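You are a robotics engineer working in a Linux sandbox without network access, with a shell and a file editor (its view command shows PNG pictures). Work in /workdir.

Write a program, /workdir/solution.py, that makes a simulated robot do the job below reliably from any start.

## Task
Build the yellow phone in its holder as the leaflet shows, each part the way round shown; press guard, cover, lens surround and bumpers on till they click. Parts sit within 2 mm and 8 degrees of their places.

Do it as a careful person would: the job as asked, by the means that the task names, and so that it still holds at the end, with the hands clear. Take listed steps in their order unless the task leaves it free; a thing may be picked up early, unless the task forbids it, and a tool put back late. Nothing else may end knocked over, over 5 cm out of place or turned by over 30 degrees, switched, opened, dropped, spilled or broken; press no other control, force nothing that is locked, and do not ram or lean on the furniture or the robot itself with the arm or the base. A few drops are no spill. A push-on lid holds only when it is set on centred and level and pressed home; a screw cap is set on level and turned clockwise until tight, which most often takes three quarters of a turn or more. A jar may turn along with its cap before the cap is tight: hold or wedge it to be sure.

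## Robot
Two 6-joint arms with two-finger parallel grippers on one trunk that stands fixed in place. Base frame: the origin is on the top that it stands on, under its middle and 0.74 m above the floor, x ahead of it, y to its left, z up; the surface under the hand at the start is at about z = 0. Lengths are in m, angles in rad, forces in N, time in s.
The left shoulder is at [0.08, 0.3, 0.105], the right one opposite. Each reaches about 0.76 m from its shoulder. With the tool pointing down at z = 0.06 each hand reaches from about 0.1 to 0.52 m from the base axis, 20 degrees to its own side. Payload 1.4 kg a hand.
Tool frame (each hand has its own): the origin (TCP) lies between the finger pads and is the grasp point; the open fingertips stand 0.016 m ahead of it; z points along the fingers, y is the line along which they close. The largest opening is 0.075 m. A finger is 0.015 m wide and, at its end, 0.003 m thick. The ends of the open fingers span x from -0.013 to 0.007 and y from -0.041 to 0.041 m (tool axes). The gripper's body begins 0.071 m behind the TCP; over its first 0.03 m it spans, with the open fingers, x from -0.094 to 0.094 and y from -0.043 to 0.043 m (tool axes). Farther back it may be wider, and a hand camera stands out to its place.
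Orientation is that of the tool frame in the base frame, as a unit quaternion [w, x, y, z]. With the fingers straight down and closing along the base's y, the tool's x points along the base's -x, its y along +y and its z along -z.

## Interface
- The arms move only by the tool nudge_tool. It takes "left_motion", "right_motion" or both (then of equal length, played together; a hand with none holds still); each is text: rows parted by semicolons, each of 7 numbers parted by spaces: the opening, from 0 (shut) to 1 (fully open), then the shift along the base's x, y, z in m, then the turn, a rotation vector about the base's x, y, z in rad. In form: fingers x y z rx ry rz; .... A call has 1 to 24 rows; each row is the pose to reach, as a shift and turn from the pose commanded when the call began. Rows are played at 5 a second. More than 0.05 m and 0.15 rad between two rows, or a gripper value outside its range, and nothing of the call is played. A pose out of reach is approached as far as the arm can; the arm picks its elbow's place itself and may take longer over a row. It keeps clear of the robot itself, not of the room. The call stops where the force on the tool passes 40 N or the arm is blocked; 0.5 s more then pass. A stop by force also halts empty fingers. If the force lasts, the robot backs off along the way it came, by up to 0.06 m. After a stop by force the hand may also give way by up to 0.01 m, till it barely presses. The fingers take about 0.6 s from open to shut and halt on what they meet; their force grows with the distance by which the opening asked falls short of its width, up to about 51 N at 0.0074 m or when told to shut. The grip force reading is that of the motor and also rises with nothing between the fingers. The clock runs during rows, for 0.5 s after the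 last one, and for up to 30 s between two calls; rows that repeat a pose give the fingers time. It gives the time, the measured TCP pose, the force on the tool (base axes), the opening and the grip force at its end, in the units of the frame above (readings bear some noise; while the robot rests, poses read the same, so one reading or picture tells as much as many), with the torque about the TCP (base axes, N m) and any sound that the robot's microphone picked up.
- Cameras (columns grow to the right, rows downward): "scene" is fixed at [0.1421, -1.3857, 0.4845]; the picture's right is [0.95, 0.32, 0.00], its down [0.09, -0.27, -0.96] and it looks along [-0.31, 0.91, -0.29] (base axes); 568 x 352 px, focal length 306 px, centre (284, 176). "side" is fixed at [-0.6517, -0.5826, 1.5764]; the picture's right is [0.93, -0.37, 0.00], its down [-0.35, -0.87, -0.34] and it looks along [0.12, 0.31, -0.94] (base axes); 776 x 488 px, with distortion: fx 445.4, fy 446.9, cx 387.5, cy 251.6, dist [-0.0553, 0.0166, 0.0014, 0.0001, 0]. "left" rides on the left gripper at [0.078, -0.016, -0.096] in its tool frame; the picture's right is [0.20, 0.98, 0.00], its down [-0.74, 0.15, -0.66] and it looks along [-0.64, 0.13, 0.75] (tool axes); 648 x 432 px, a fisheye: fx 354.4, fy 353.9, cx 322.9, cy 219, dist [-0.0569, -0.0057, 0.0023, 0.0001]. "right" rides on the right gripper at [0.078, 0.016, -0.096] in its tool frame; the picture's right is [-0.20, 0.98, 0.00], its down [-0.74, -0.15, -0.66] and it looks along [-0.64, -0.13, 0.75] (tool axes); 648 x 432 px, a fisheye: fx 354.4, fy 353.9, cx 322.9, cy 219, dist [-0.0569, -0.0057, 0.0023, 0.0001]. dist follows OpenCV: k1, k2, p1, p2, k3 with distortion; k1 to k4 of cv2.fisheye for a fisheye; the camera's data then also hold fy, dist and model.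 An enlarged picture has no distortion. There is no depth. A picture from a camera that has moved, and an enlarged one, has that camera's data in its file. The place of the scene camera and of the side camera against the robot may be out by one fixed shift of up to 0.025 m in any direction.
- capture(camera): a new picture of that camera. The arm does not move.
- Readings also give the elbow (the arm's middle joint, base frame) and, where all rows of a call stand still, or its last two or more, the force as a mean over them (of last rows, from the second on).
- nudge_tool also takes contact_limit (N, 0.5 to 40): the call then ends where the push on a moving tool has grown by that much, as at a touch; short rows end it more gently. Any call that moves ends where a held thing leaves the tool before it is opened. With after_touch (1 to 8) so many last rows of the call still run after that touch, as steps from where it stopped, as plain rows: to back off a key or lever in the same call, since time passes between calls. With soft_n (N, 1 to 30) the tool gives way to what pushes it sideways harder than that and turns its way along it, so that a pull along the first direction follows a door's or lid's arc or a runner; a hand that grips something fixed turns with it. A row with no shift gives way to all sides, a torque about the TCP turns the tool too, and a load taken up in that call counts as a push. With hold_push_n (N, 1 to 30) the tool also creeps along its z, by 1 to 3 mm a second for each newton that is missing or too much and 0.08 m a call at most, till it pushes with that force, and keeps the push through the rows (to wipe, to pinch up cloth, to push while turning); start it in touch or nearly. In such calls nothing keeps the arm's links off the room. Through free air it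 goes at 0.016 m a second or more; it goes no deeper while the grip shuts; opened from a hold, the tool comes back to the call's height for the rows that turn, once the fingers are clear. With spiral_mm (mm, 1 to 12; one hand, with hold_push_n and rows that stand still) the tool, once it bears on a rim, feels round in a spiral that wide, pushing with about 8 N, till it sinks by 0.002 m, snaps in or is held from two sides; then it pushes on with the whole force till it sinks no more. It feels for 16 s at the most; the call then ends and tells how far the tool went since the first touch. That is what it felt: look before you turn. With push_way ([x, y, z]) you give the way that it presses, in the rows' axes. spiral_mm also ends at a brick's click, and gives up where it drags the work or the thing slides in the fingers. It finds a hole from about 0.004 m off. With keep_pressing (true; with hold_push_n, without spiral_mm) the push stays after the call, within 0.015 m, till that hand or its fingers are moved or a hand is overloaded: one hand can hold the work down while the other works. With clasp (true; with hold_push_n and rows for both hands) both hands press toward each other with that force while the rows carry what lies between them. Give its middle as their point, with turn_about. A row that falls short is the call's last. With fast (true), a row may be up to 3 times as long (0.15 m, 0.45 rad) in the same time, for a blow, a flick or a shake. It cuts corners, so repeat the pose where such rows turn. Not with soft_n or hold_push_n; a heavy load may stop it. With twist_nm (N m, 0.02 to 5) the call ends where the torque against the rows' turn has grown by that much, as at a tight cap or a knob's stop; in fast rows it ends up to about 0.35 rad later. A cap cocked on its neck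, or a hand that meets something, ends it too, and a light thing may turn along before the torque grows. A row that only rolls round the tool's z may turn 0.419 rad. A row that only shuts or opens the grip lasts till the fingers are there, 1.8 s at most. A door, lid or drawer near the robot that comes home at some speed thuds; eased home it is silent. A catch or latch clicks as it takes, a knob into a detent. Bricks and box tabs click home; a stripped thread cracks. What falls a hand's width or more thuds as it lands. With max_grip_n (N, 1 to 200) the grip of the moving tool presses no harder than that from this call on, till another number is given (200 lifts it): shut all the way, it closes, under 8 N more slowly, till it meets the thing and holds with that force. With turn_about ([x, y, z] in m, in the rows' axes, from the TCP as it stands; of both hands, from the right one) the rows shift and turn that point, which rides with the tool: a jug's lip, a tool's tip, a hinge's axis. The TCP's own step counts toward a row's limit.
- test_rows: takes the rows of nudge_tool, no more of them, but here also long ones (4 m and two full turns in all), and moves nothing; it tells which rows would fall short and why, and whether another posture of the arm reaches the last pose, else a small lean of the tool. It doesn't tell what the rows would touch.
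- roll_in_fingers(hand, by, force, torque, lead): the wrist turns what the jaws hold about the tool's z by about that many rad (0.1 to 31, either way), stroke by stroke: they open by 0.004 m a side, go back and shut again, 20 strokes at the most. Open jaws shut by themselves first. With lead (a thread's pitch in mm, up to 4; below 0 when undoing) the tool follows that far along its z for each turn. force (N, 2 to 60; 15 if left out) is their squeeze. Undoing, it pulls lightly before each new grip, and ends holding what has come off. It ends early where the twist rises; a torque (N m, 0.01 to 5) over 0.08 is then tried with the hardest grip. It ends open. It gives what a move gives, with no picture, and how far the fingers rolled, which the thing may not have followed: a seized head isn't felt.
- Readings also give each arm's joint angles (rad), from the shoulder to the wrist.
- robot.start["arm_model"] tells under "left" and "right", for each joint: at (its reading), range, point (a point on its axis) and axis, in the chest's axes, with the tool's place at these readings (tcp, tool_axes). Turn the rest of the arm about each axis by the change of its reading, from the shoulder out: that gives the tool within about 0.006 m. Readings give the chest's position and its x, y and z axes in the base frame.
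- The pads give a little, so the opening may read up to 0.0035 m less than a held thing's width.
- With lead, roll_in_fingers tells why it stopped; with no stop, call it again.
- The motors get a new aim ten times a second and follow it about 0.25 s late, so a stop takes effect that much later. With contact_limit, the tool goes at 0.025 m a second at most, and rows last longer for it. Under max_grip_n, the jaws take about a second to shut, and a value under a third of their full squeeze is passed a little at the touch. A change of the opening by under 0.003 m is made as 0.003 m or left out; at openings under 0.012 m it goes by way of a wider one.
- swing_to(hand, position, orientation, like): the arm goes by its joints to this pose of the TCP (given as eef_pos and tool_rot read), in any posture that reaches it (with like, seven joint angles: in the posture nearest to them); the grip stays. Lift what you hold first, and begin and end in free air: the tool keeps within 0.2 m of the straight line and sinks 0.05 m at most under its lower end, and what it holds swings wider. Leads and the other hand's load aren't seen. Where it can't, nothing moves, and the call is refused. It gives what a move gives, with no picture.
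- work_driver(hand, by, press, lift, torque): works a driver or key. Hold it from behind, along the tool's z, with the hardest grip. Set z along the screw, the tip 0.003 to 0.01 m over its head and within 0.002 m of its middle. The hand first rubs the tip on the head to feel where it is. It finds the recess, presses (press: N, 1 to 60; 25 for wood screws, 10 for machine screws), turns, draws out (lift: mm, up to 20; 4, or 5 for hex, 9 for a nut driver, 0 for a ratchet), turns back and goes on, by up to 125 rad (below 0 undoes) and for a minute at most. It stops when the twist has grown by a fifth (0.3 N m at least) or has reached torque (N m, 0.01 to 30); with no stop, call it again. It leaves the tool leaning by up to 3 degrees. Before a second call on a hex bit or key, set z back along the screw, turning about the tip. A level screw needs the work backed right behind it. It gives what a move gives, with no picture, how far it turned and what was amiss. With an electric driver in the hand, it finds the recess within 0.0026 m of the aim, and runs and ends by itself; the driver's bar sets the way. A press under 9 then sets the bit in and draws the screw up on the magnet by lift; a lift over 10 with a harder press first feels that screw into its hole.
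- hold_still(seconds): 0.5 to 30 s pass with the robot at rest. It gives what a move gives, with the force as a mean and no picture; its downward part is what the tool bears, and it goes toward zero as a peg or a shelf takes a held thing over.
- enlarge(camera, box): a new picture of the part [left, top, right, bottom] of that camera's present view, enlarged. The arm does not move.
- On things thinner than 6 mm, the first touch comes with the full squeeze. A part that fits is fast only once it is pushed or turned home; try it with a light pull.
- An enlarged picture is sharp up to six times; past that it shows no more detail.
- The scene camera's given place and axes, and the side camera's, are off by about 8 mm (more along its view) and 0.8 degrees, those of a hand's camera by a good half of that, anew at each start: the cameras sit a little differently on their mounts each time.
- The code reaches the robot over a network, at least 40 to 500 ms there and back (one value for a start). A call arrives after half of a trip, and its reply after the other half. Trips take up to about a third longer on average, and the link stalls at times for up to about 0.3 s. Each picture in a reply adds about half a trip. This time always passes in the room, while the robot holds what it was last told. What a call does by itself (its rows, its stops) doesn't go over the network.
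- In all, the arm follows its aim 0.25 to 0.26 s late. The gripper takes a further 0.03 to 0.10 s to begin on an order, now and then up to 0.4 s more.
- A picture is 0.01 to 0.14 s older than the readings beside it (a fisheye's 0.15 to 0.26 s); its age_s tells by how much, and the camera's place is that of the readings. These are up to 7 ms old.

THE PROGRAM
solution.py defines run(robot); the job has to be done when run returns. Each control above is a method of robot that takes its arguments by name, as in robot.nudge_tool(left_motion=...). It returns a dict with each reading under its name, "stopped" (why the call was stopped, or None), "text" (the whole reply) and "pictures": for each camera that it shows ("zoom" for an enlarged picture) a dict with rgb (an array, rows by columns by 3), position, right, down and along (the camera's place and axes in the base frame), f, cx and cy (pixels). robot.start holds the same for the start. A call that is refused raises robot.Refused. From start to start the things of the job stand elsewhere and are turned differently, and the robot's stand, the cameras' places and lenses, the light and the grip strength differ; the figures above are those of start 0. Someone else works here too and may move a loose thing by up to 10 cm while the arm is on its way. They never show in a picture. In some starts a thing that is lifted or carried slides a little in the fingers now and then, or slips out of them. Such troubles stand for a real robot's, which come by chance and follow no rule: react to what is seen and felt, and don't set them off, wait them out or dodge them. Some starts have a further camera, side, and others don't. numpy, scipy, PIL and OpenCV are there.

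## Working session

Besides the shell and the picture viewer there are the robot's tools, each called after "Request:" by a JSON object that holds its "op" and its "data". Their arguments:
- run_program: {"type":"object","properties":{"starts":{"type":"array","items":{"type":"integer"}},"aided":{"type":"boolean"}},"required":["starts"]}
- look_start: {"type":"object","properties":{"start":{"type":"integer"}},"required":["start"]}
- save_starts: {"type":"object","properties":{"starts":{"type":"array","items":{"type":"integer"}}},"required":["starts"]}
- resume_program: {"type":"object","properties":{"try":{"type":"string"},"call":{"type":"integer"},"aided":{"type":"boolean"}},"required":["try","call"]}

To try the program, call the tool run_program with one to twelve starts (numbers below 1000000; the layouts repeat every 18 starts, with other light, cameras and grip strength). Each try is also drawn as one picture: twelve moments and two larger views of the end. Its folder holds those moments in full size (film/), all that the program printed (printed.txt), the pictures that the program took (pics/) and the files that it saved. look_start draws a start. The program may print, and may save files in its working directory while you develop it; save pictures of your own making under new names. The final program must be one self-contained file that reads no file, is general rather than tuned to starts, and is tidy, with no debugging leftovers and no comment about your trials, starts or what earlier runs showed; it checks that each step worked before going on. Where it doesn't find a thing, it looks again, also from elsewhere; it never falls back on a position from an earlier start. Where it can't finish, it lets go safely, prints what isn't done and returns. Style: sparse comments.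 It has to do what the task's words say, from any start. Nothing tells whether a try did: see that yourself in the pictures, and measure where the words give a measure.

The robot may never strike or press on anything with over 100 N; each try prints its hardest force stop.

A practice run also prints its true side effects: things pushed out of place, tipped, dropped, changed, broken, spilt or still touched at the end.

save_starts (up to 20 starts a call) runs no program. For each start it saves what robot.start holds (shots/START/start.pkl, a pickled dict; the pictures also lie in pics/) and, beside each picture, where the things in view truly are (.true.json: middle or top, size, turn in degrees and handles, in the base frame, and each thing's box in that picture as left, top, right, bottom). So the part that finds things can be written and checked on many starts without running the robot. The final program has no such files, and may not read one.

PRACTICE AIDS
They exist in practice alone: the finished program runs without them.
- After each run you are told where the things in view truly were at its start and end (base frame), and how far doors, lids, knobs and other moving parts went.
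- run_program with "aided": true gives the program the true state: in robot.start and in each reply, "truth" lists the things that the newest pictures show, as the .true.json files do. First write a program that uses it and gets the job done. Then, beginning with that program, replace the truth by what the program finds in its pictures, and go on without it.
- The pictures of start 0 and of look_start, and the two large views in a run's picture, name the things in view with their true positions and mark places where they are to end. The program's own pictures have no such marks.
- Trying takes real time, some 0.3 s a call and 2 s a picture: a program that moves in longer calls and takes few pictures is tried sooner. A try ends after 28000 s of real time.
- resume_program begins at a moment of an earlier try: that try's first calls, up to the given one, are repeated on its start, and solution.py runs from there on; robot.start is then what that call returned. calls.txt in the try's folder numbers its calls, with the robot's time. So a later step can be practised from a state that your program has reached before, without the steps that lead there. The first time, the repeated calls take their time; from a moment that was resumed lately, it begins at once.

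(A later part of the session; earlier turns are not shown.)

```bash
cd /workdir; for d in $(ls -d runs/049_start3*); do echo "## $d"; grep "DROP\|PINCH\|DONE\|LOST\|=====\|!!!\|Trace\|END" $d/trace.txt | grep -v "logic\|large" | sed 's/ hold .*//' | cut -c1-150; done
```

```text
## runs/049_start300
===== earpiece right relay cost 5.1
===== earpiece left final cost 5.6
DROP earpiece [-4.04 -3.15  0.  ] 16
!!! slipped
===== earpiece left relay cost 5.7
===== earpiece left relay cost 3.8
!!! the earpiece is not as it was
===== earpiece left relay cost 7.9
===== earpiece right relay cost 6.6
===== earpiece right relay cost 4.6
===== earpiece left final cost 5.6
DROP earpiece [ 2.92 -5.43  0.  ] 18
!!! slipped
===== earpiece left final cost 7.6
DONE earpiece (None, 0) left 0
===== selfie camera left final cost 4.3
DROP selfie camera [ 5.78 -1.44  0.  ] 12
!!! slipped
===== selfie camera right relay cost 14.9
!!! the selfie camera is not as it was
===== selfie camera left relay cost 11.0
!!! the selfie camera is not as it was
===== selfie camera right relay cost 13.8
===== selfie camera right relay cost 4.2
===== selfie camera left final cost 4.3
DROP selfie camera [-4.37 -0.99  0.  ] 15
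!!! slipped
===== selfie camera right relay cost 9.5
!!! the fingers did not get
PINCH selfie camera [22.8 57.2 16.4] t180 y90 w131 sh0.63 su0.57 (None, 180) None
===== shove drag left [19.33 53.75 16.52] [-10.13  -9.87   0.  ]
PINCH selfie camera [22.6 57.1 16.3] t180 y-1 w147 sh0.63 su0.62 (None, 180) None
===== shove drag left [26.06 57.02 16.49] [14.13  0.46  0.  ]
===== shove drag left [19.25 60.52 16.49] [-10.69   9.26   0.  ]
PINCH selfie camera [22.1 57.1 16.4] t180 y90 w128 sh0.59 su0.58 (None, 180) None
===== shove drag left [22.16 53.58 16.54] [  1.83 -14.02   0.  ]
PINCH selfie camera [22.  56.9 16.3] t180 y0 w161 sh0.60 su0.66 (None, 180) None
===== shove drag left [25.47 60.46 16.48] [ 8.12 11.58  0.  ]
===== shove drag left [19.05 57.02 16.53] [-13.84  -2.91   0.  ]
PINCH selfie camera [22.1 57.  16.4] t180 y90 w140 sh0.64 su0.63 (None, 180) None
===== shove drag left [25.6  53.53 16.51] [12.24 -7.08  0.  ]
PINCH selfie camera [22.2 57.  16.3] t180 y0 w151 sh0.61 su0.64 (None, 180) None
===== shove drag left [22.18 60.52 16.49] [-4.22 13.5   0.  ]
===== shove drag left [18.46 53.6  16.5 ] [ -5.95 -12.83   0.  ]
PINCH selfie camera [22.1 56.8 16.4] t180 y90 w140 sh0.62 su0.61 (None, 180) None
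===== shove drag left [25.63 60.22 16.53] [13.1   5.33  0.  ]
PINCH selfie camera [22.  56.7 16.3] t180 y-0 w142 sh0.57 su0.62 (None, 180) None
===== shove drag left [18.57 60.22 16.45] [-13.26   4.92   0.  ]
===== shove drag left [25.43 53.29 16.48] [  6.51 -12.55   0.  ]
PINCH selfie camera [22.1 56.8 16.4] t180 y90 w149 sh0.58 su0.64 (None, 180) None
===== shove drag left [22.12 60.35 16.54] [ 3.71 13.65  0.  ]
PINCH selfie camera [22.  56.8 16.3] t180 y89 w135 sh0.62 su0.60 (None, 180) None
===== shove drag left [18.46 53.32 16.47] [-11.95  -7.56   0.  ]
===== shove drag left [25.52 56.93 16.47] [13.93 -2.44  0.  ]
PINCH selfie camera [22.1 56.9 16.3] t180 y90 w132 sh0.60 su0.59 (None, 180) None
===== shove drag left [18.61 60.46 16.46] [-8.6  11.23  0.  ]
LOST the selfie camera is not in its place (None, 180)
===== vibration motor left final cost 1.3
DROP vibration motor [0.47 5.64 0.  ] 11
!!! slipped
LOST the vibration motor was not found (None, 16)
END real 2736 s, cpu 525 s, 452 MB
## runs/049_start301
===== earpiece left final cost 5.7
DROP earpiece [5.81 1.83 0.  ] 15
!!! slipped
===== earpiece right relay cost 3.9
===== earpiece right relay cost 3.8
===== earpiece left final cost 5.6
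DROP earpiece [-2.78  2.06  0.  ] 14
!!! slipped
DONE earpiece (None, 0) left 0
===== selfie camera left final cost 7.0
DROP selfie camera [4.35 0.02 0.  ] 18
!!! slipped
PINCH selfie camera [18.  56.7 22.5] t123 y79 w121 sh0.53 su0.58 (None, 126) c9.0 w6.1
===== selfie camera left relay cost 9.0
!!! the fingers did not get
PINCH selfie camera [18.5 57.9 20.8] t131 y69 w175 sh0.54 su0.74 (None, 133) None
===== shove left [10.29 31.49 24.32] [ -6.37 -11.39  24.32] [ 0.26 -0.1  -0.96] 75.0
===== selfie camera left relay cost 13.0
===== selfie camera left relay cost 5.0
===== selfie camera left final cost 4.4
!!! the selfie camera is not as it was
===== selfie camera left final cost 5.0
DROP selfie camera [3.44 0.09 0.  ] 15
!!! slipped
===== selfie camera left relay cost 7.3
===== selfie camera left relay cost 4.3
!!! the selfie camera is not as it was
===== selfie camera left relay cost 3.0
===== selfie camera left relay cost 4.2
!!! the selfie camera is not as it was
===== selfie camera left relay cost 5.1
===== selfie camera left final cost 4.4
DONE selfie camera (None, 0) left 0
===== vibration motor right final cost 1.0
DROP vibration motor [3.13 1.38 0.  ] 15
!!! slipped
DONE vibration motor (None, 0) left 1
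END real 2298 s, cpu 378 s, 453 MB
## runs/049_start302
===== earpiece left final cost 8.5
DROP earpiece [-5.26 -1.52  0.  ] 18
!!! slipped
===== earpiece right relay cost 7.8
===== earpiece left relay cost 4.4
===== earpiece left final cost 5.6
DROP earpiece [2.93 1.17 0.  ] 17
!!! slipped
PINCH earpiece [-21.9  57.4  18.2] t90 y163 w175 sh0.58 su0.63 (None, 90) c10.2 w5.5
===== earpiece left relay cost 10.2
===== earpiece left relay cost 4.3
===== earpiece right final cost 5.9
!!! slipped
DONE earpiece (None, 0) left 0
===== selfie camera left final cost 6.5
DROP selfie camera [ 1.03 -3.38  0.  ] 15
!!! slipped
===== selfie camera right relay cost 3.3
!!! the fingers did not get
===== selfie camera left relay cost 9.0
===== selfie camera left final cost 4.3
DROP selfie camera [-0.85 -5.37  0.  ] 16
!!! slipped
PINCH selfie camera [21.5 57.8 22.8] t85 y29 w70 sh0.35 su0.44 (None, 81) c3.8 w6.1
===== selfie camera right relay cost 3.8
!!! the fingers did not get
PINCH selfie camera [19.7 55.7 22.7] t101 y32 w98 sh0.62 su0.55 (None, 81) c3.5 w6.1
===== selfie camera left relay cost 3.5
===== selfie camera left relay cost 5.3
!!! the fingers did not get
===== selfie camera right relay cost 7.7
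===== selfie camera left final cost 4.3
DONE selfie camera (None, 0) left 0
===== vibration motor right final cost 1.0
DROP vibration motor [-3.74 -0.2   0.  ] 11
!!! slipped
LOST the vibration motor was not found (None, 150)
END real 2443 s, cpu 430 s, 451 MB
## runs/049_start303
===== earpiece left final cost 5.8
DROP earpiece [-2.75  5.7   0.  ] 14
!!! slipped
===== earpiece left relay cost 2.1
===== earpiece left final cost 5.6
DROP earpiece [ 4.98 -3.41  0.  ] 16
!!! slipped
===== earpiece left final cost 7.6
DONE earpiece (None, 0) left 0
===== selfie camera left final cost 4.6
DROP selfie camera [-3.79  2.93  0.  ] 12
!!! slipped
PINCH selfie camera [19.6 55.6 22.5] t94 y33 w84 sh0.38 su0.51 (None, 96) c3.4 w6.1
===== selfie camera left relay cost 3.4
===== selfie camera left relay cost 4.9
===== selfie camera left final cost 4.3
DROP selfie camera [-4.22 -2.85  0.  ] 12
!!! slipped
PINCH selfie camera [22.1 55.3 18.3] t90 y180 w175 sh0.72 su0.71 (None, 90) c4.9 w6.1
===== selfie camera left relay cost 4.9
===== selfie camera right relay cost 4.2
!!! the selfie camera is not as it was
===== selfie camera left relay cost 4.9
===== selfie camera left final cost 4.3
DONE selfie camera (None, 0) left 0
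===== vibration motor left final cost 7.1
DROP vibration motor [-2.24 -4.42  0.  ] 10
!!! slipped
LOST the vibration motor was not found (None, 27)
END real 2551 s, cpu 409 s, 450 MB
## runs/049_start304
===== earpiece right final cost 5.9
DROP earpiece [-4.13  0.68  0.  ] 14
!!! slipped
PINCH earpiece [-20.6  56.6  16.1] t180 y0 w178 sh0.82 su0.50 (None, 153) None
===== shove drag right [-17.04  51.37  16.08] [ 12.44 -13.05   0.  ]
PINCH earpiece [-22.9  56.6  16.1] t180 y-180 w186 sh0.81 su0.71 (None, 180) None
===== shove drag right [-22.93  61.88  16.1 ] [-1.31 17.98  0.  ]
===== shove drag right [-26.41  51.43  16.07] [-11.19 -14.13   0.  ]
PINCH earpiece [-22.9  56.6  16.1] t180 y-180 w190 sh0.78 su0.74 (None, 180) None
===== shove drag right [-19.38  56.68  16.09] [17.8   2.86  0.  ]
PINCH earpiece [-22.1  56.7  16. ] t180 y0 w212 sh0.80 su0.67 (None, 180) None
===== shove drag right [-25.59  61.96  16.01] [-14.86  10.21   0.  ]
===== shove drag right [-21.93  51.48  16.07] [  4.06 -17.56   0.  ]
PINCH earpiece [-22.2  56.6  16. ] t180 y-180 w202 sh0.82 su0.70 (None, 180) None
===== shove drag right [-18.75  61.88  16.03] [ 8.78 15.75  0.  ]
PINCH earpiece [-22.2  56.6  16. ] t180 y-180 w209 sh0.81 su0.71 (None, 180) None
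===== shove drag right [-25.74  51.39  16.04] [-17.11  -5.68   0.  ]
===== shove drag right [-19.06  51.36  16.09] [16.53 -7.2   0.  ]
PINCH earpiece [-22.7  56.6  16.1] t180 y-0 w210 sh0.77 su0.71 (None, 180) None
===== shove drag right [-26.21  61.86  16.12] [-7.34 16.46  0.  ]
PINCH earpiece [-22.2  56.7  16. ] t180 y-180 w211 sh0.79 su0.74 (None, 180) None
===== shove drag right [-25.68  51.44  16.04] [ -5.94 -17.02   0.  ]
===== earpiece right relay cost 9.6
!!! the fingers did not get
===== shove drag right [-19.12  61.91  16.09] [15.79  8.7   0.  ]
PINCH earpiece [-22.3  56.7  16.1] t180 y0 w201 sh0.78 su0.66 (None, 180) None
===== shove drag right [-25.76  61.92  16.09] [-17.48   4.4    0.  ]
PINCH earpiece [-22.3  56.6  16.1] t180 y2 w187 sh0.70 su0.66 (None, 180) None
===== shove drag right [-18.65  51.48  16.09] [  9.95 -15.03   0.  ]
===== shove drag right [-22.18  61.99  16.04] [ 2.91 17.79  0.  ]
PINCH earpiece [-22.2  56.7  16. ] t180 y0 w195 sh0.81 su0.69 (None, 180) None
===== shove drag right [-25.64  51.48  16.05] [-14.17 -11.14   0.  ]
PINCH earpiece [-22.2  56.7  16.1] t180 y1 w206 sh0.73 su0.71 (None, 180) None
===== shove drag right [-18.68  56.76  16.05] [17.98 -1.32  0.  ]
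===== shove drag right [-25.68  61.83  16.01] [-12.39  13.1    0.  ]
PINCH earpiece [-22.1  56.7  16. ] t180 y0 w216 sh0.78 su0.75 (None, 180) None
===== shove drag right [-22.08  51.4   15.98] [  0.24 -18.03   0.  ]
PINCH earpiece [-22.3  56.6  16. ] t180 y0 w208 sh0.82 su0.72 (None, 180) None
===== shove drag right [-18.77  61.87  16.02] [11.94 13.51  0.  ]
LOST the earpiece is not in its place (None, 180)
===== selfie camera left final cost 6.3
DROP selfie camera [-2.94 -1.21  0.  ] 14
!!! slipped
===== selfie camera right relay cost 5.0
!!! the selfie camera is not as it was
===== selfie camera left relay cost 5.4
!!! the selfie camera is not as it was
===== selfie camera right relay cost 6.5
!!! the selfie camera is not as it was
===== selfie camera left relay cost 12.1
!!! the fingers did not get
PINCH selfie camera [21.2 57.2 22.5] t88 y93 w89 sh0.32 su0.55 (None, 90) c3.6 w6.1
===== selfie camera right relay cost 3.6
===== selfie camera left relay cost 4.4
===== selfie camera right final cost 5.5
DROP selfie camera [-1.78 -5.28  0.  ] 15
!!! slipped
===== selfie camera right relay cost 12.8
!!! the selfie camera is not as it was
PINCH selfie camera [22.2 58.5 18.3] t90 y1 w176 sh0.64 su0.74 (None, 90) c18.2 w6.1
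===== selfie camera left relay cost 18.2
===== selfie camera left relay cost 4.2
===== selfie camera right final cost 5.5
DONE selfie camera (None, 0) left 0
===== vibration motor right final cost 1.1
DROP vibration motor [-5.48  1.46  0.  ] 13
!!! slipped
DONE vibration motor (None, 0) left 1
END real 2293 s, cpu 336 s, 391 MB
## runs/049_start305
===== earpiece right relay cost 2.7
===== earpiece left final cost 5.6
DROP earpiece [-1.54 -4.22  0.  ] 14
!!! slipped
DONE earpiece (None, 0) left 1
===== selfie camera left final cost 4.4
DROP selfie camera [1.27 6.07 0.  ] 16
!!! slipped
DONE selfie camera (None, 0) left 1
===== vibration motor left final cost 1.8
DROP vibration motor [3.61 2.22 0.  ] 14
!!! slipped
LOST the vibration motor was not found (None, 25)
END real 1756 s, cpu 320 s, 453 MB
## runs/049_start306
===== earpiece left final cost 5.6
DROP earpiece [-5.82 -1.59  0.  ] 18
!!! slipped
PINCH earpiece [-22.   56.5  16.1] t180 y1 w180 sh0.79 su0.58 (None, 156) None
===== shove drag left [-18.48  51.26  16.12] [ 12.92 -12.58   0.  ]
PINCH earpiece [-22.1  56.7  16. ] t180 y0 w288 sh0.79 su0.92 (None, 180) None
===== shove drag left [-22.11  61.91  16.05] [-0.97 18.    0.  ]
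===== shove drag left [-25.57  51.43  16.04] [-11.46 -13.92   0.  ]
PINCH earpiece [-22.1  56.5  16. ] t180 y-0 w223 sh0.78 su0.76 (None, 180) None
===== shove drag left [-18.64  56.53  16.01] [17.84  2.61  0.  ]
PINCH earpiece [-22.1  57.6  16.1] t180 y-180 w222 sh0.81 su0.85 (None, 180) None
===== shove drag left [-25.6   62.88  16.06] [-14.65  10.51   0.  ]
===== shove drag left [-22.14  51.71  16.08] [  3.99 -17.58   0.  ]
PINCH earpiece [-22.1  56.7  16. ] t180 y-0 w254 sh0.79 su0.82 (None, 180) None
===== shove drag left [-18.64  61.99  16.02] [ 8.86 15.7   0.  ]
PINCH earpiece [-22.1  56.8  16. ] t180 y-180 w241 sh0.82 su0.84 (None, 180) None
===== shove drag left [-25.63  51.53  16.05] [-17.14  -5.58   0.  ]
===== shove drag left [-18.75  51.46  16.06] [16.44 -7.39  0.  ]
PINCH earpiece [-22.1  56.6  16. ] t180 y-180 w302 sh0.79 su0.95 (None, 180) None
===== shove drag left [-25.59  61.89  16.05] [-7.09 16.57  0.  ]
PINCH earpiece [-22.   54.9  16. ] t180 y-2 w48 sh0.76 su0.51 (None, 172) None
===== shove drag left [-22.19  49.65  16.05] [ -5.26 -17.24   0.  ]
===== shove drag left [-20.    62.21  19.93] [15.69  8.89  0.  ]
===== earpiece right relay cost 5.0
!!! the earpiece is not as it was
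===== earpiece left relay cost 7.8
!!! the earpiece is not as it was
===== earpiece left relay cost 10.3
!!! the earpiece is not as it was
===== earpiece right relay cost 4.5
!!! the fingers did not get
===== earpiece right relay cost 11.2
!!! the fingers did not get
LOST the earpiece is not in its place (None, 172)
===== selfie camera left final cost 5.4
DROP selfie camera [ 0.09 -3.11  0.  ] 16
!!! slipped
===== selfie camera right relay cost 4.6
!!! the selfie camera is not as it was
===== selfie camera left relay cost 4.5
===== selfie camera left relay cost 4.2
===== selfie camera left final cost 4.7
DROP selfie camera [ 1.86 -4.19  0.  ] 13
!!! slipped
===== selfie camera right relay cost 4.6
!!! the selfie camera is not as it was
===== selfie camera right relay cost 4.1
!!! the selfie camera is not as it was
LOST the selfie camera is not in its place (None, 58)
===== vibration motor right final cost 1.3
DROP vibration motor [-5.66 -1.23  0.  ] 16
!!! slipped
===== vibration motor right relay cost 8.1
!!! the vibration motor is not as it was
===== vibration motor right relay cost 5.9
!!! the vibration motor is not as it was
LOST the vibration motor is not in its place (None, 0)
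END real 3287 s, cpu 805 s, 461 MB
## runs/049_start307
===== earpiece left final cost 5.9
DROP earpiece [ 4.92 -3.83  0.  ] 14
!!! slipped
===== earpiece left final cost 7.6
DROP earpiece [-3.07  2.94  0.  ] 16
!!! slipped
===== earpiece right relay cost 8.5
===== earpiece right final cost 5.6
DONE earpiece (None, 0) left 0
===== selfie camera left final cost 4.4
DROP selfie camera [-2.37 -2.88  0.  ] 16
!!! slipped
===== selfie camera left relay cost 14.3
!!! the fingers did not get
===== selfie camera right relay cost 14.5
!!! the fingers did not get
PINCH selfie camera [21.3 57.4 20.6] t143 y31 w165 sh0.55 su0.73 (None, 145) c13.2 w10.0
===== selfie camera right relay cost 13.2
!!! the fingers did not get
PINCH selfie camera [21.6 58.  19.9] t152 y115 w225 sh0.72 su0.82 (None, 154) c13.1 w10.0
===== selfie camera left relay cost 13.1
===== selfie camera left relay cost 6.2
===== selfie camera left relay cost 5.2
===== selfie camera left final cost 4.3
DROP selfie camera [4.22 4.53 0.  ] 13
!!! slipped
===== selfie camera left relay cost 10.6
!!! the fingers did not get
DONE selfie camera (None, 0) left 0
===== vibration motor left final cost 1.3
DROP vibration motor [2.81 5.05 0.  ] 15
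!!! slipped
LOST the vibration motor was not found (None, 73)
END real 2532 s, cpu 376 s, 447 MB
## runs/049_start308
===== earpiece left final cost 5.6
DROP earpiece [-2.17  2.31  0.  ] 15
!!! slipped
===== earpiece right relay cost 3.8
!!! the fingers did not get
PINCH earpiece [-22.9  57.5  18.3] t90 y-39 w178 sh0.52 su0.70 (None, 90) c13.8 w5.5
===== earpiece left relay cost 13.8
===== earpiece right relay cost 4.5
===== earpiece left final cost 5.6
DROP earpiece [-4.08  1.21  0.  ] 17
!!! slipped
PINCH earpiece [-19.8  58.2  22.7] t88 y177 w131 sh0.68 su0.51 (None, 89) c2.5 w5.5
===== earpiece left relay cost 2.5
===== earpiece right relay cost 5.0
===== earpiece left final cost 5.6
DONE earpiece (None, 0) left 0
===== selfie camera left final cost 5.0
DROP selfie camera [ 1.47 -4.11  0.  ] 15
!!! slipped
DONE selfie camera (None, 0) left 1
===== vibration motor right final cost 1.1
DROP vibration motor [ 0.68 -3.46  0.  ] 11
!!! slipped
===== vibration motor right final cost 1.9
DROP vibration motor [-3.27  1.47  0.  ] 10
!!! slipped
!!! the vibration motor did not go home
===== vibration motor right final cost 5.2
DONE vibration motor (None, 0) left 0
END real 1267 s, cpu 186 s, 453 MB
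## runs/049_start309
===== earpiece right final cost 5.9
DROP earpiece [-2.61 -1.78  0.  ] 14
!!! slipped
PINCH earpiece [-22.4  56.7  16.1] t180 y1 w183 sh0.81 su0.72 (None, 180) None
===== shove drag right [-18.87  51.48  16.08] [ 12.95 -12.54   0.  ]
PINCH earpiece [-24.4  54.5  19.9] t180 y0 w216 sh0.46 su0.87 (None, 180) c11.7 w15.0
===== earpiece right relay cost 11.7
!!! the fingers did not get
===== shove drag right [-22.11  62.04  16.09] [-0.92 18.    0.  ]
PINCH earpiece [-22.1  56.8  16.1] t180 y0 w207 sh0.81 su0.75 (None, 180) None
===== shove drag right [-25.59  51.51  16.05] [-11.48 -13.9    0.  ]
PINCH earpiece [-22.4  56.7  16.1] t180 y-180 w176 sh0.80 su0.70 (None, 180) None
===== shove drag right [-18.94  56.72  16.06] [17.83  2.66  0.  ]
===== shove drag right [-25.58  61.91  16.09] [-14.87  10.19   0.  ]
PINCH earpiece [-22.2  56.6  16.1] t180 y-180 w195 sh0.80 su0.74 (None, 180) None
===== shove drag right [-22.16  51.36  16.06] [  4.14 -17.55   0.  ]
===== earpiece right relay cost 9.4
!!! the fingers did not get
PINCH earpiece [-22.2  56.6  16. ] t180 y-0 w199 sh0.82 su0.73 (None, 180) None
===== shove drag right [-18.71  61.88  16.05] [ 8.79 15.74  0.  ]
===== shove drag right [-25.7   51.42  16.05] [-17.12  -5.65   0.  ]
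PINCH earpiece [-22.2  56.6  16. ] t180 y180 w178 sh0.78 su0.69 (None, 180) None
===== shove drag right [-18.75  51.37  16.04] [16.45 -7.37  0.  ]
PINCH earpiece [-22.1  56.5  16.1] t180 y-180 w173 sh0.80 su0.65 (None, 180) None
===== shove drag right [-25.59  61.78  16.08] [-7.13 16.56  0.  ]
===== shove drag right [-25.53  51.27  16.02] [ -5.93 -17.02   0.  ]
PINCH earpiece [-22.3  56.5  16. ] t180 y0 w182 sh0.78 su0.72 (None, 180) None
===== shove drag right [-18.79  61.8   16.04] [15.83  8.62  0.  ]
PINCH earpiece [-22.2  56.6  16. ] t180 y-180 w198 sh0.82 su0.72 (None, 180) None
===== shove drag right [-25.75  61.8   16.04] [-17.49   4.35   0.  ]
===== shove drag right [-18.77  51.32  16.08] [  9.96 -15.03   0.  ]
PINCH earpiece [-22.6  56.6  16.1] t180 y0 w186 sh0.80 su0.75 (None, 180) None
===== shove drag right [-22.57  61.82  16.11] [ 2.69 17.83  0.  ]
===== earpiece right relay cost 9.9
!!! the fingers did not get
PINCH earpiece [-22.6  56.6  16.1] t180 y0 w191 sh0.80 su0.75 (None, 180) None
===== shove drag right [-26.06  51.31  16.07] [-14.02 -11.33   0.  ]
LOST the earpiece is not in its place (None, 180)
===== selfie camera left final cost 6.2
DROP selfie camera [3.71 0.51 0.  ] 17
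!!! slipped
DONE selfie camera (None, 0) left 1
===== vibration motor right final cost 1.4
DROP vibration motor [-1.24 -3.73  0.  ] 14
!!! slipped
LOST the vibration motor was not found (None, 43)
END real 2408 s, cpu 424 s, 446 MB
## runs/049_start310
===== earpiece left final cost 5.6
DROP earpiece [-3.86 -1.59  0.  ] 14
!!! slipped
DONE earpiece (None, 0) left 1
===== selfie camera left final cost 5.7
DROP selfie camera [4.31 3.78 0.  ] 16
!!! slipped
===== selfie camera left relay cost 11.0
!!! the selfie camera is not as it was
===== selfie camera right relay cost 11.7
!!! the selfie camera is not as it was
===== selfie camera right relay cost 11.2
!!! the selfie camera is not as it was
PINCH selfie camera [25.  57.3 18.2] t90 y-90 w253 sh0.39 su0.77 (None, 90) c13.5 w10.0
===== selfie camera left relay cost 13.5
===== selfie camera right relay cost 4.9
===== selfie camera left final cost 4.3
DROP selfie camera [ 5.3  -1.56  0.  ] 15
!!! slipped
===== selfie camera left relay cost 6.3
===== selfie camera right relay cost 5.4
===== selfie camera left final cost 4.3
DONE selfie camera (None, 0) left 0
===== vibration motor left final cost 1.3
DROP vibration motor [2.8  2.48 0.  ] 16
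!!! slipped
===== vibration motor left relay cost 9.1
===== vibration motor right final cost 1.0
DROP vibration motor [-3.05 -0.99  0.  ] 15
!!! slipped
LOST the vibration motor was not found (None, 145)
END real 2283 s, cpu 382 s, 459 MB
## runs/049_start311
!!! slipped
===== earpiece left final cost 5.6
DROP earpiece [-1.41  5.32  0.  ] 14
!!! slipped
===== earpiece left relay cost 4.6
===== earpiece left relay cost 3.8
!!! the earpiece is not as it was
===== earpiece left relay cost 8.1
===== earpiece right relay cost 6.1
===== earpiece left relay cost 4.3
===== earpiece left final cost 5.8
DROP earpiece [-3.22 -0.82  0.  ] 15
!!! slipped
PINCH earpiece [-22.2  56.9  16.1] t180 y-180 w237 sh0.81 su0.84 (None, 180) None
===== shove drag left [-18.68  51.67  16.05] [ 12.84 -12.65   0.  ]
PINCH earpiece [-22.1  56.7  16. ] t180 y-180 w238 sh0.80 su0.82 (None, 180) None
===== shove drag left [-22.13  62.    16.05] [-0.94 18.    0.  ]
===== shove drag left [-25.61  51.44  16.05] [-11.45 -13.92   0.  ]
PINCH earpiece [-22.2  56.6  16.1] t180 y0 w201 sh0.79 su0.80 (None, 180) None
===== shove drag left [-18.71  56.66  16.06] [17.84  2.59  0.  ]
PINCH earpiece [-22.1  57.   16.1] t180 y-180 w282 sh0.80 su0.95 (None, 180) None
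===== shove drag left [-25.58  62.25  16.07] [-14.79  10.3    0.  ]
===== shove drag left [-22.11  52.14  16.07] [  3.81 -17.62   0.  ]
PINCH earpiece [-22.2  56.6  16.1] t180 y0 w232 sh0.79 su0.89 (None, 180) None
===== shove drag left [-18.68  61.89  16.06] [ 8.8  15.73  0.  ]
PINCH earpiece [-22.1  56.7  16.1] t180 y-180 w247 sh0.81 su0.87 (None, 180) None
===== shove drag left [-25.61  51.42  16.05] [-17.13  -5.62   0.  ]
===== shove drag left [-18.73  51.39  16.06] [16.45 -7.37  0.  ]
PINCH earpiece [-22.1  56.6  16. ] t180 y0 w274 sh0.79 su0.91 (None, 180) None
===== shove drag left [-25.61  61.88  16.05] [-7.1  16.57  0.  ]
PINCH earpiece [-22.1  56.7  16.1] t180 y-0 w213 sh0.81 su0.88 (None, 180) None
===== shove drag left [-25.63  51.42  16.06] [ -5.96 -17.01   0.  ]
===== shove drag left [-18.76  61.89  16.06] [15.85  8.58  0.  ]
PINCH earpiece [-22.2  56.9  16.1] t180 y0 w245 sh0.81 su0.87 (None, 180) None
===== shove drag left [-25.7   62.09  16.05] [-17.46   4.5    0.  ]
PINCH earpiece [-22.3  56.7  16.1] t180 y-180 w194 sh0.78 su0.84 (None, 180) None
===== shove drag left [-18.79  51.48  16.06] [  9.92 -15.05   0.  ]
===== shove drag left [-22.11  61.89  16.04] [ 2.9  17.79  0.  ]
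PINCH earpiece [-22.1  56.8  16.1] t180 y0 w240 sh0.81 su0.86 (None, 180) None
===== shove drag left [-25.58  51.5   16.05] [-14.19 -11.12   0.  ]
PINCH earpiece [-22.1  56.5  16. ] t180 y-0 w194 sh0.81 su0.75 (None, 180) None
===== shove drag left [-18.62  56.54  16.01] [17.98 -1.28  0.  ]
===== shove drag left [-25.6   62.07  16.05] [-12.29  13.19   0.  ]
PINCH earpiece [-22.2  56.8  16.1] t180 y0 w212 sh0.79 su0.90 (None, 180) None
===== shove drag left [-22.19  51.53  16.06] [  0.22 -18.03   0.  ]
PINCH earpiece [-22.2  56.6  16.1] t180 y-180 w217 sh0.79 su0.77 (None, 180) None
===== shove drag left [-18.69  61.85  16.05] [11.96 13.49  0.  ]
===== shove drag left [-25.58  56.68  16.05] [-17.94  -1.79   0.  ]
PINCH earpiece [-22.2  56.7  16.1] t180 y0 w215 sh0.79 su0.87 (None, 180) None
===== shove drag left [-18.65  51.41  16.06] [ 14.47 -10.76   0.  ]
PINCH earpiece [-22.1  56.7  16. ] t180 y0 w254 sh0.79 su0.85 (None, 180) None
===== shove drag left [-22.1   61.92  16.05] [-3.37 17.71  0.  ]
===== shove drag left [-25.59  51.42  16.05] [ -9.48 -15.33   0.  ]
PINCH earpiece [-22.1  56.6  16.1] t180 y0 w229 sh0.79 su0.88 (None, 180) None
===== shove drag left [-18.66  61.87  16.06] [17.33  4.95  0.  ]
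LOST the earpiece is not in its place (None, 180)
===== selfie camera left final cost 4.7
!!! the selfie camera is not as it was
===== selfie camera left final cost 5.4
DROP selfie camera [ 3.33 -1.64  0.  ] 12
!!! slipped
DONE selfie camera (None, 0) left 1
===== vibration motor right final cost 1.4
DROP vibration motor [4.06 0.42 0.  ] 13
!!! slipped
LOST the vibration motor was not found (None, 151)
END real 2497 s, cpu 430 s, 448 MB
```

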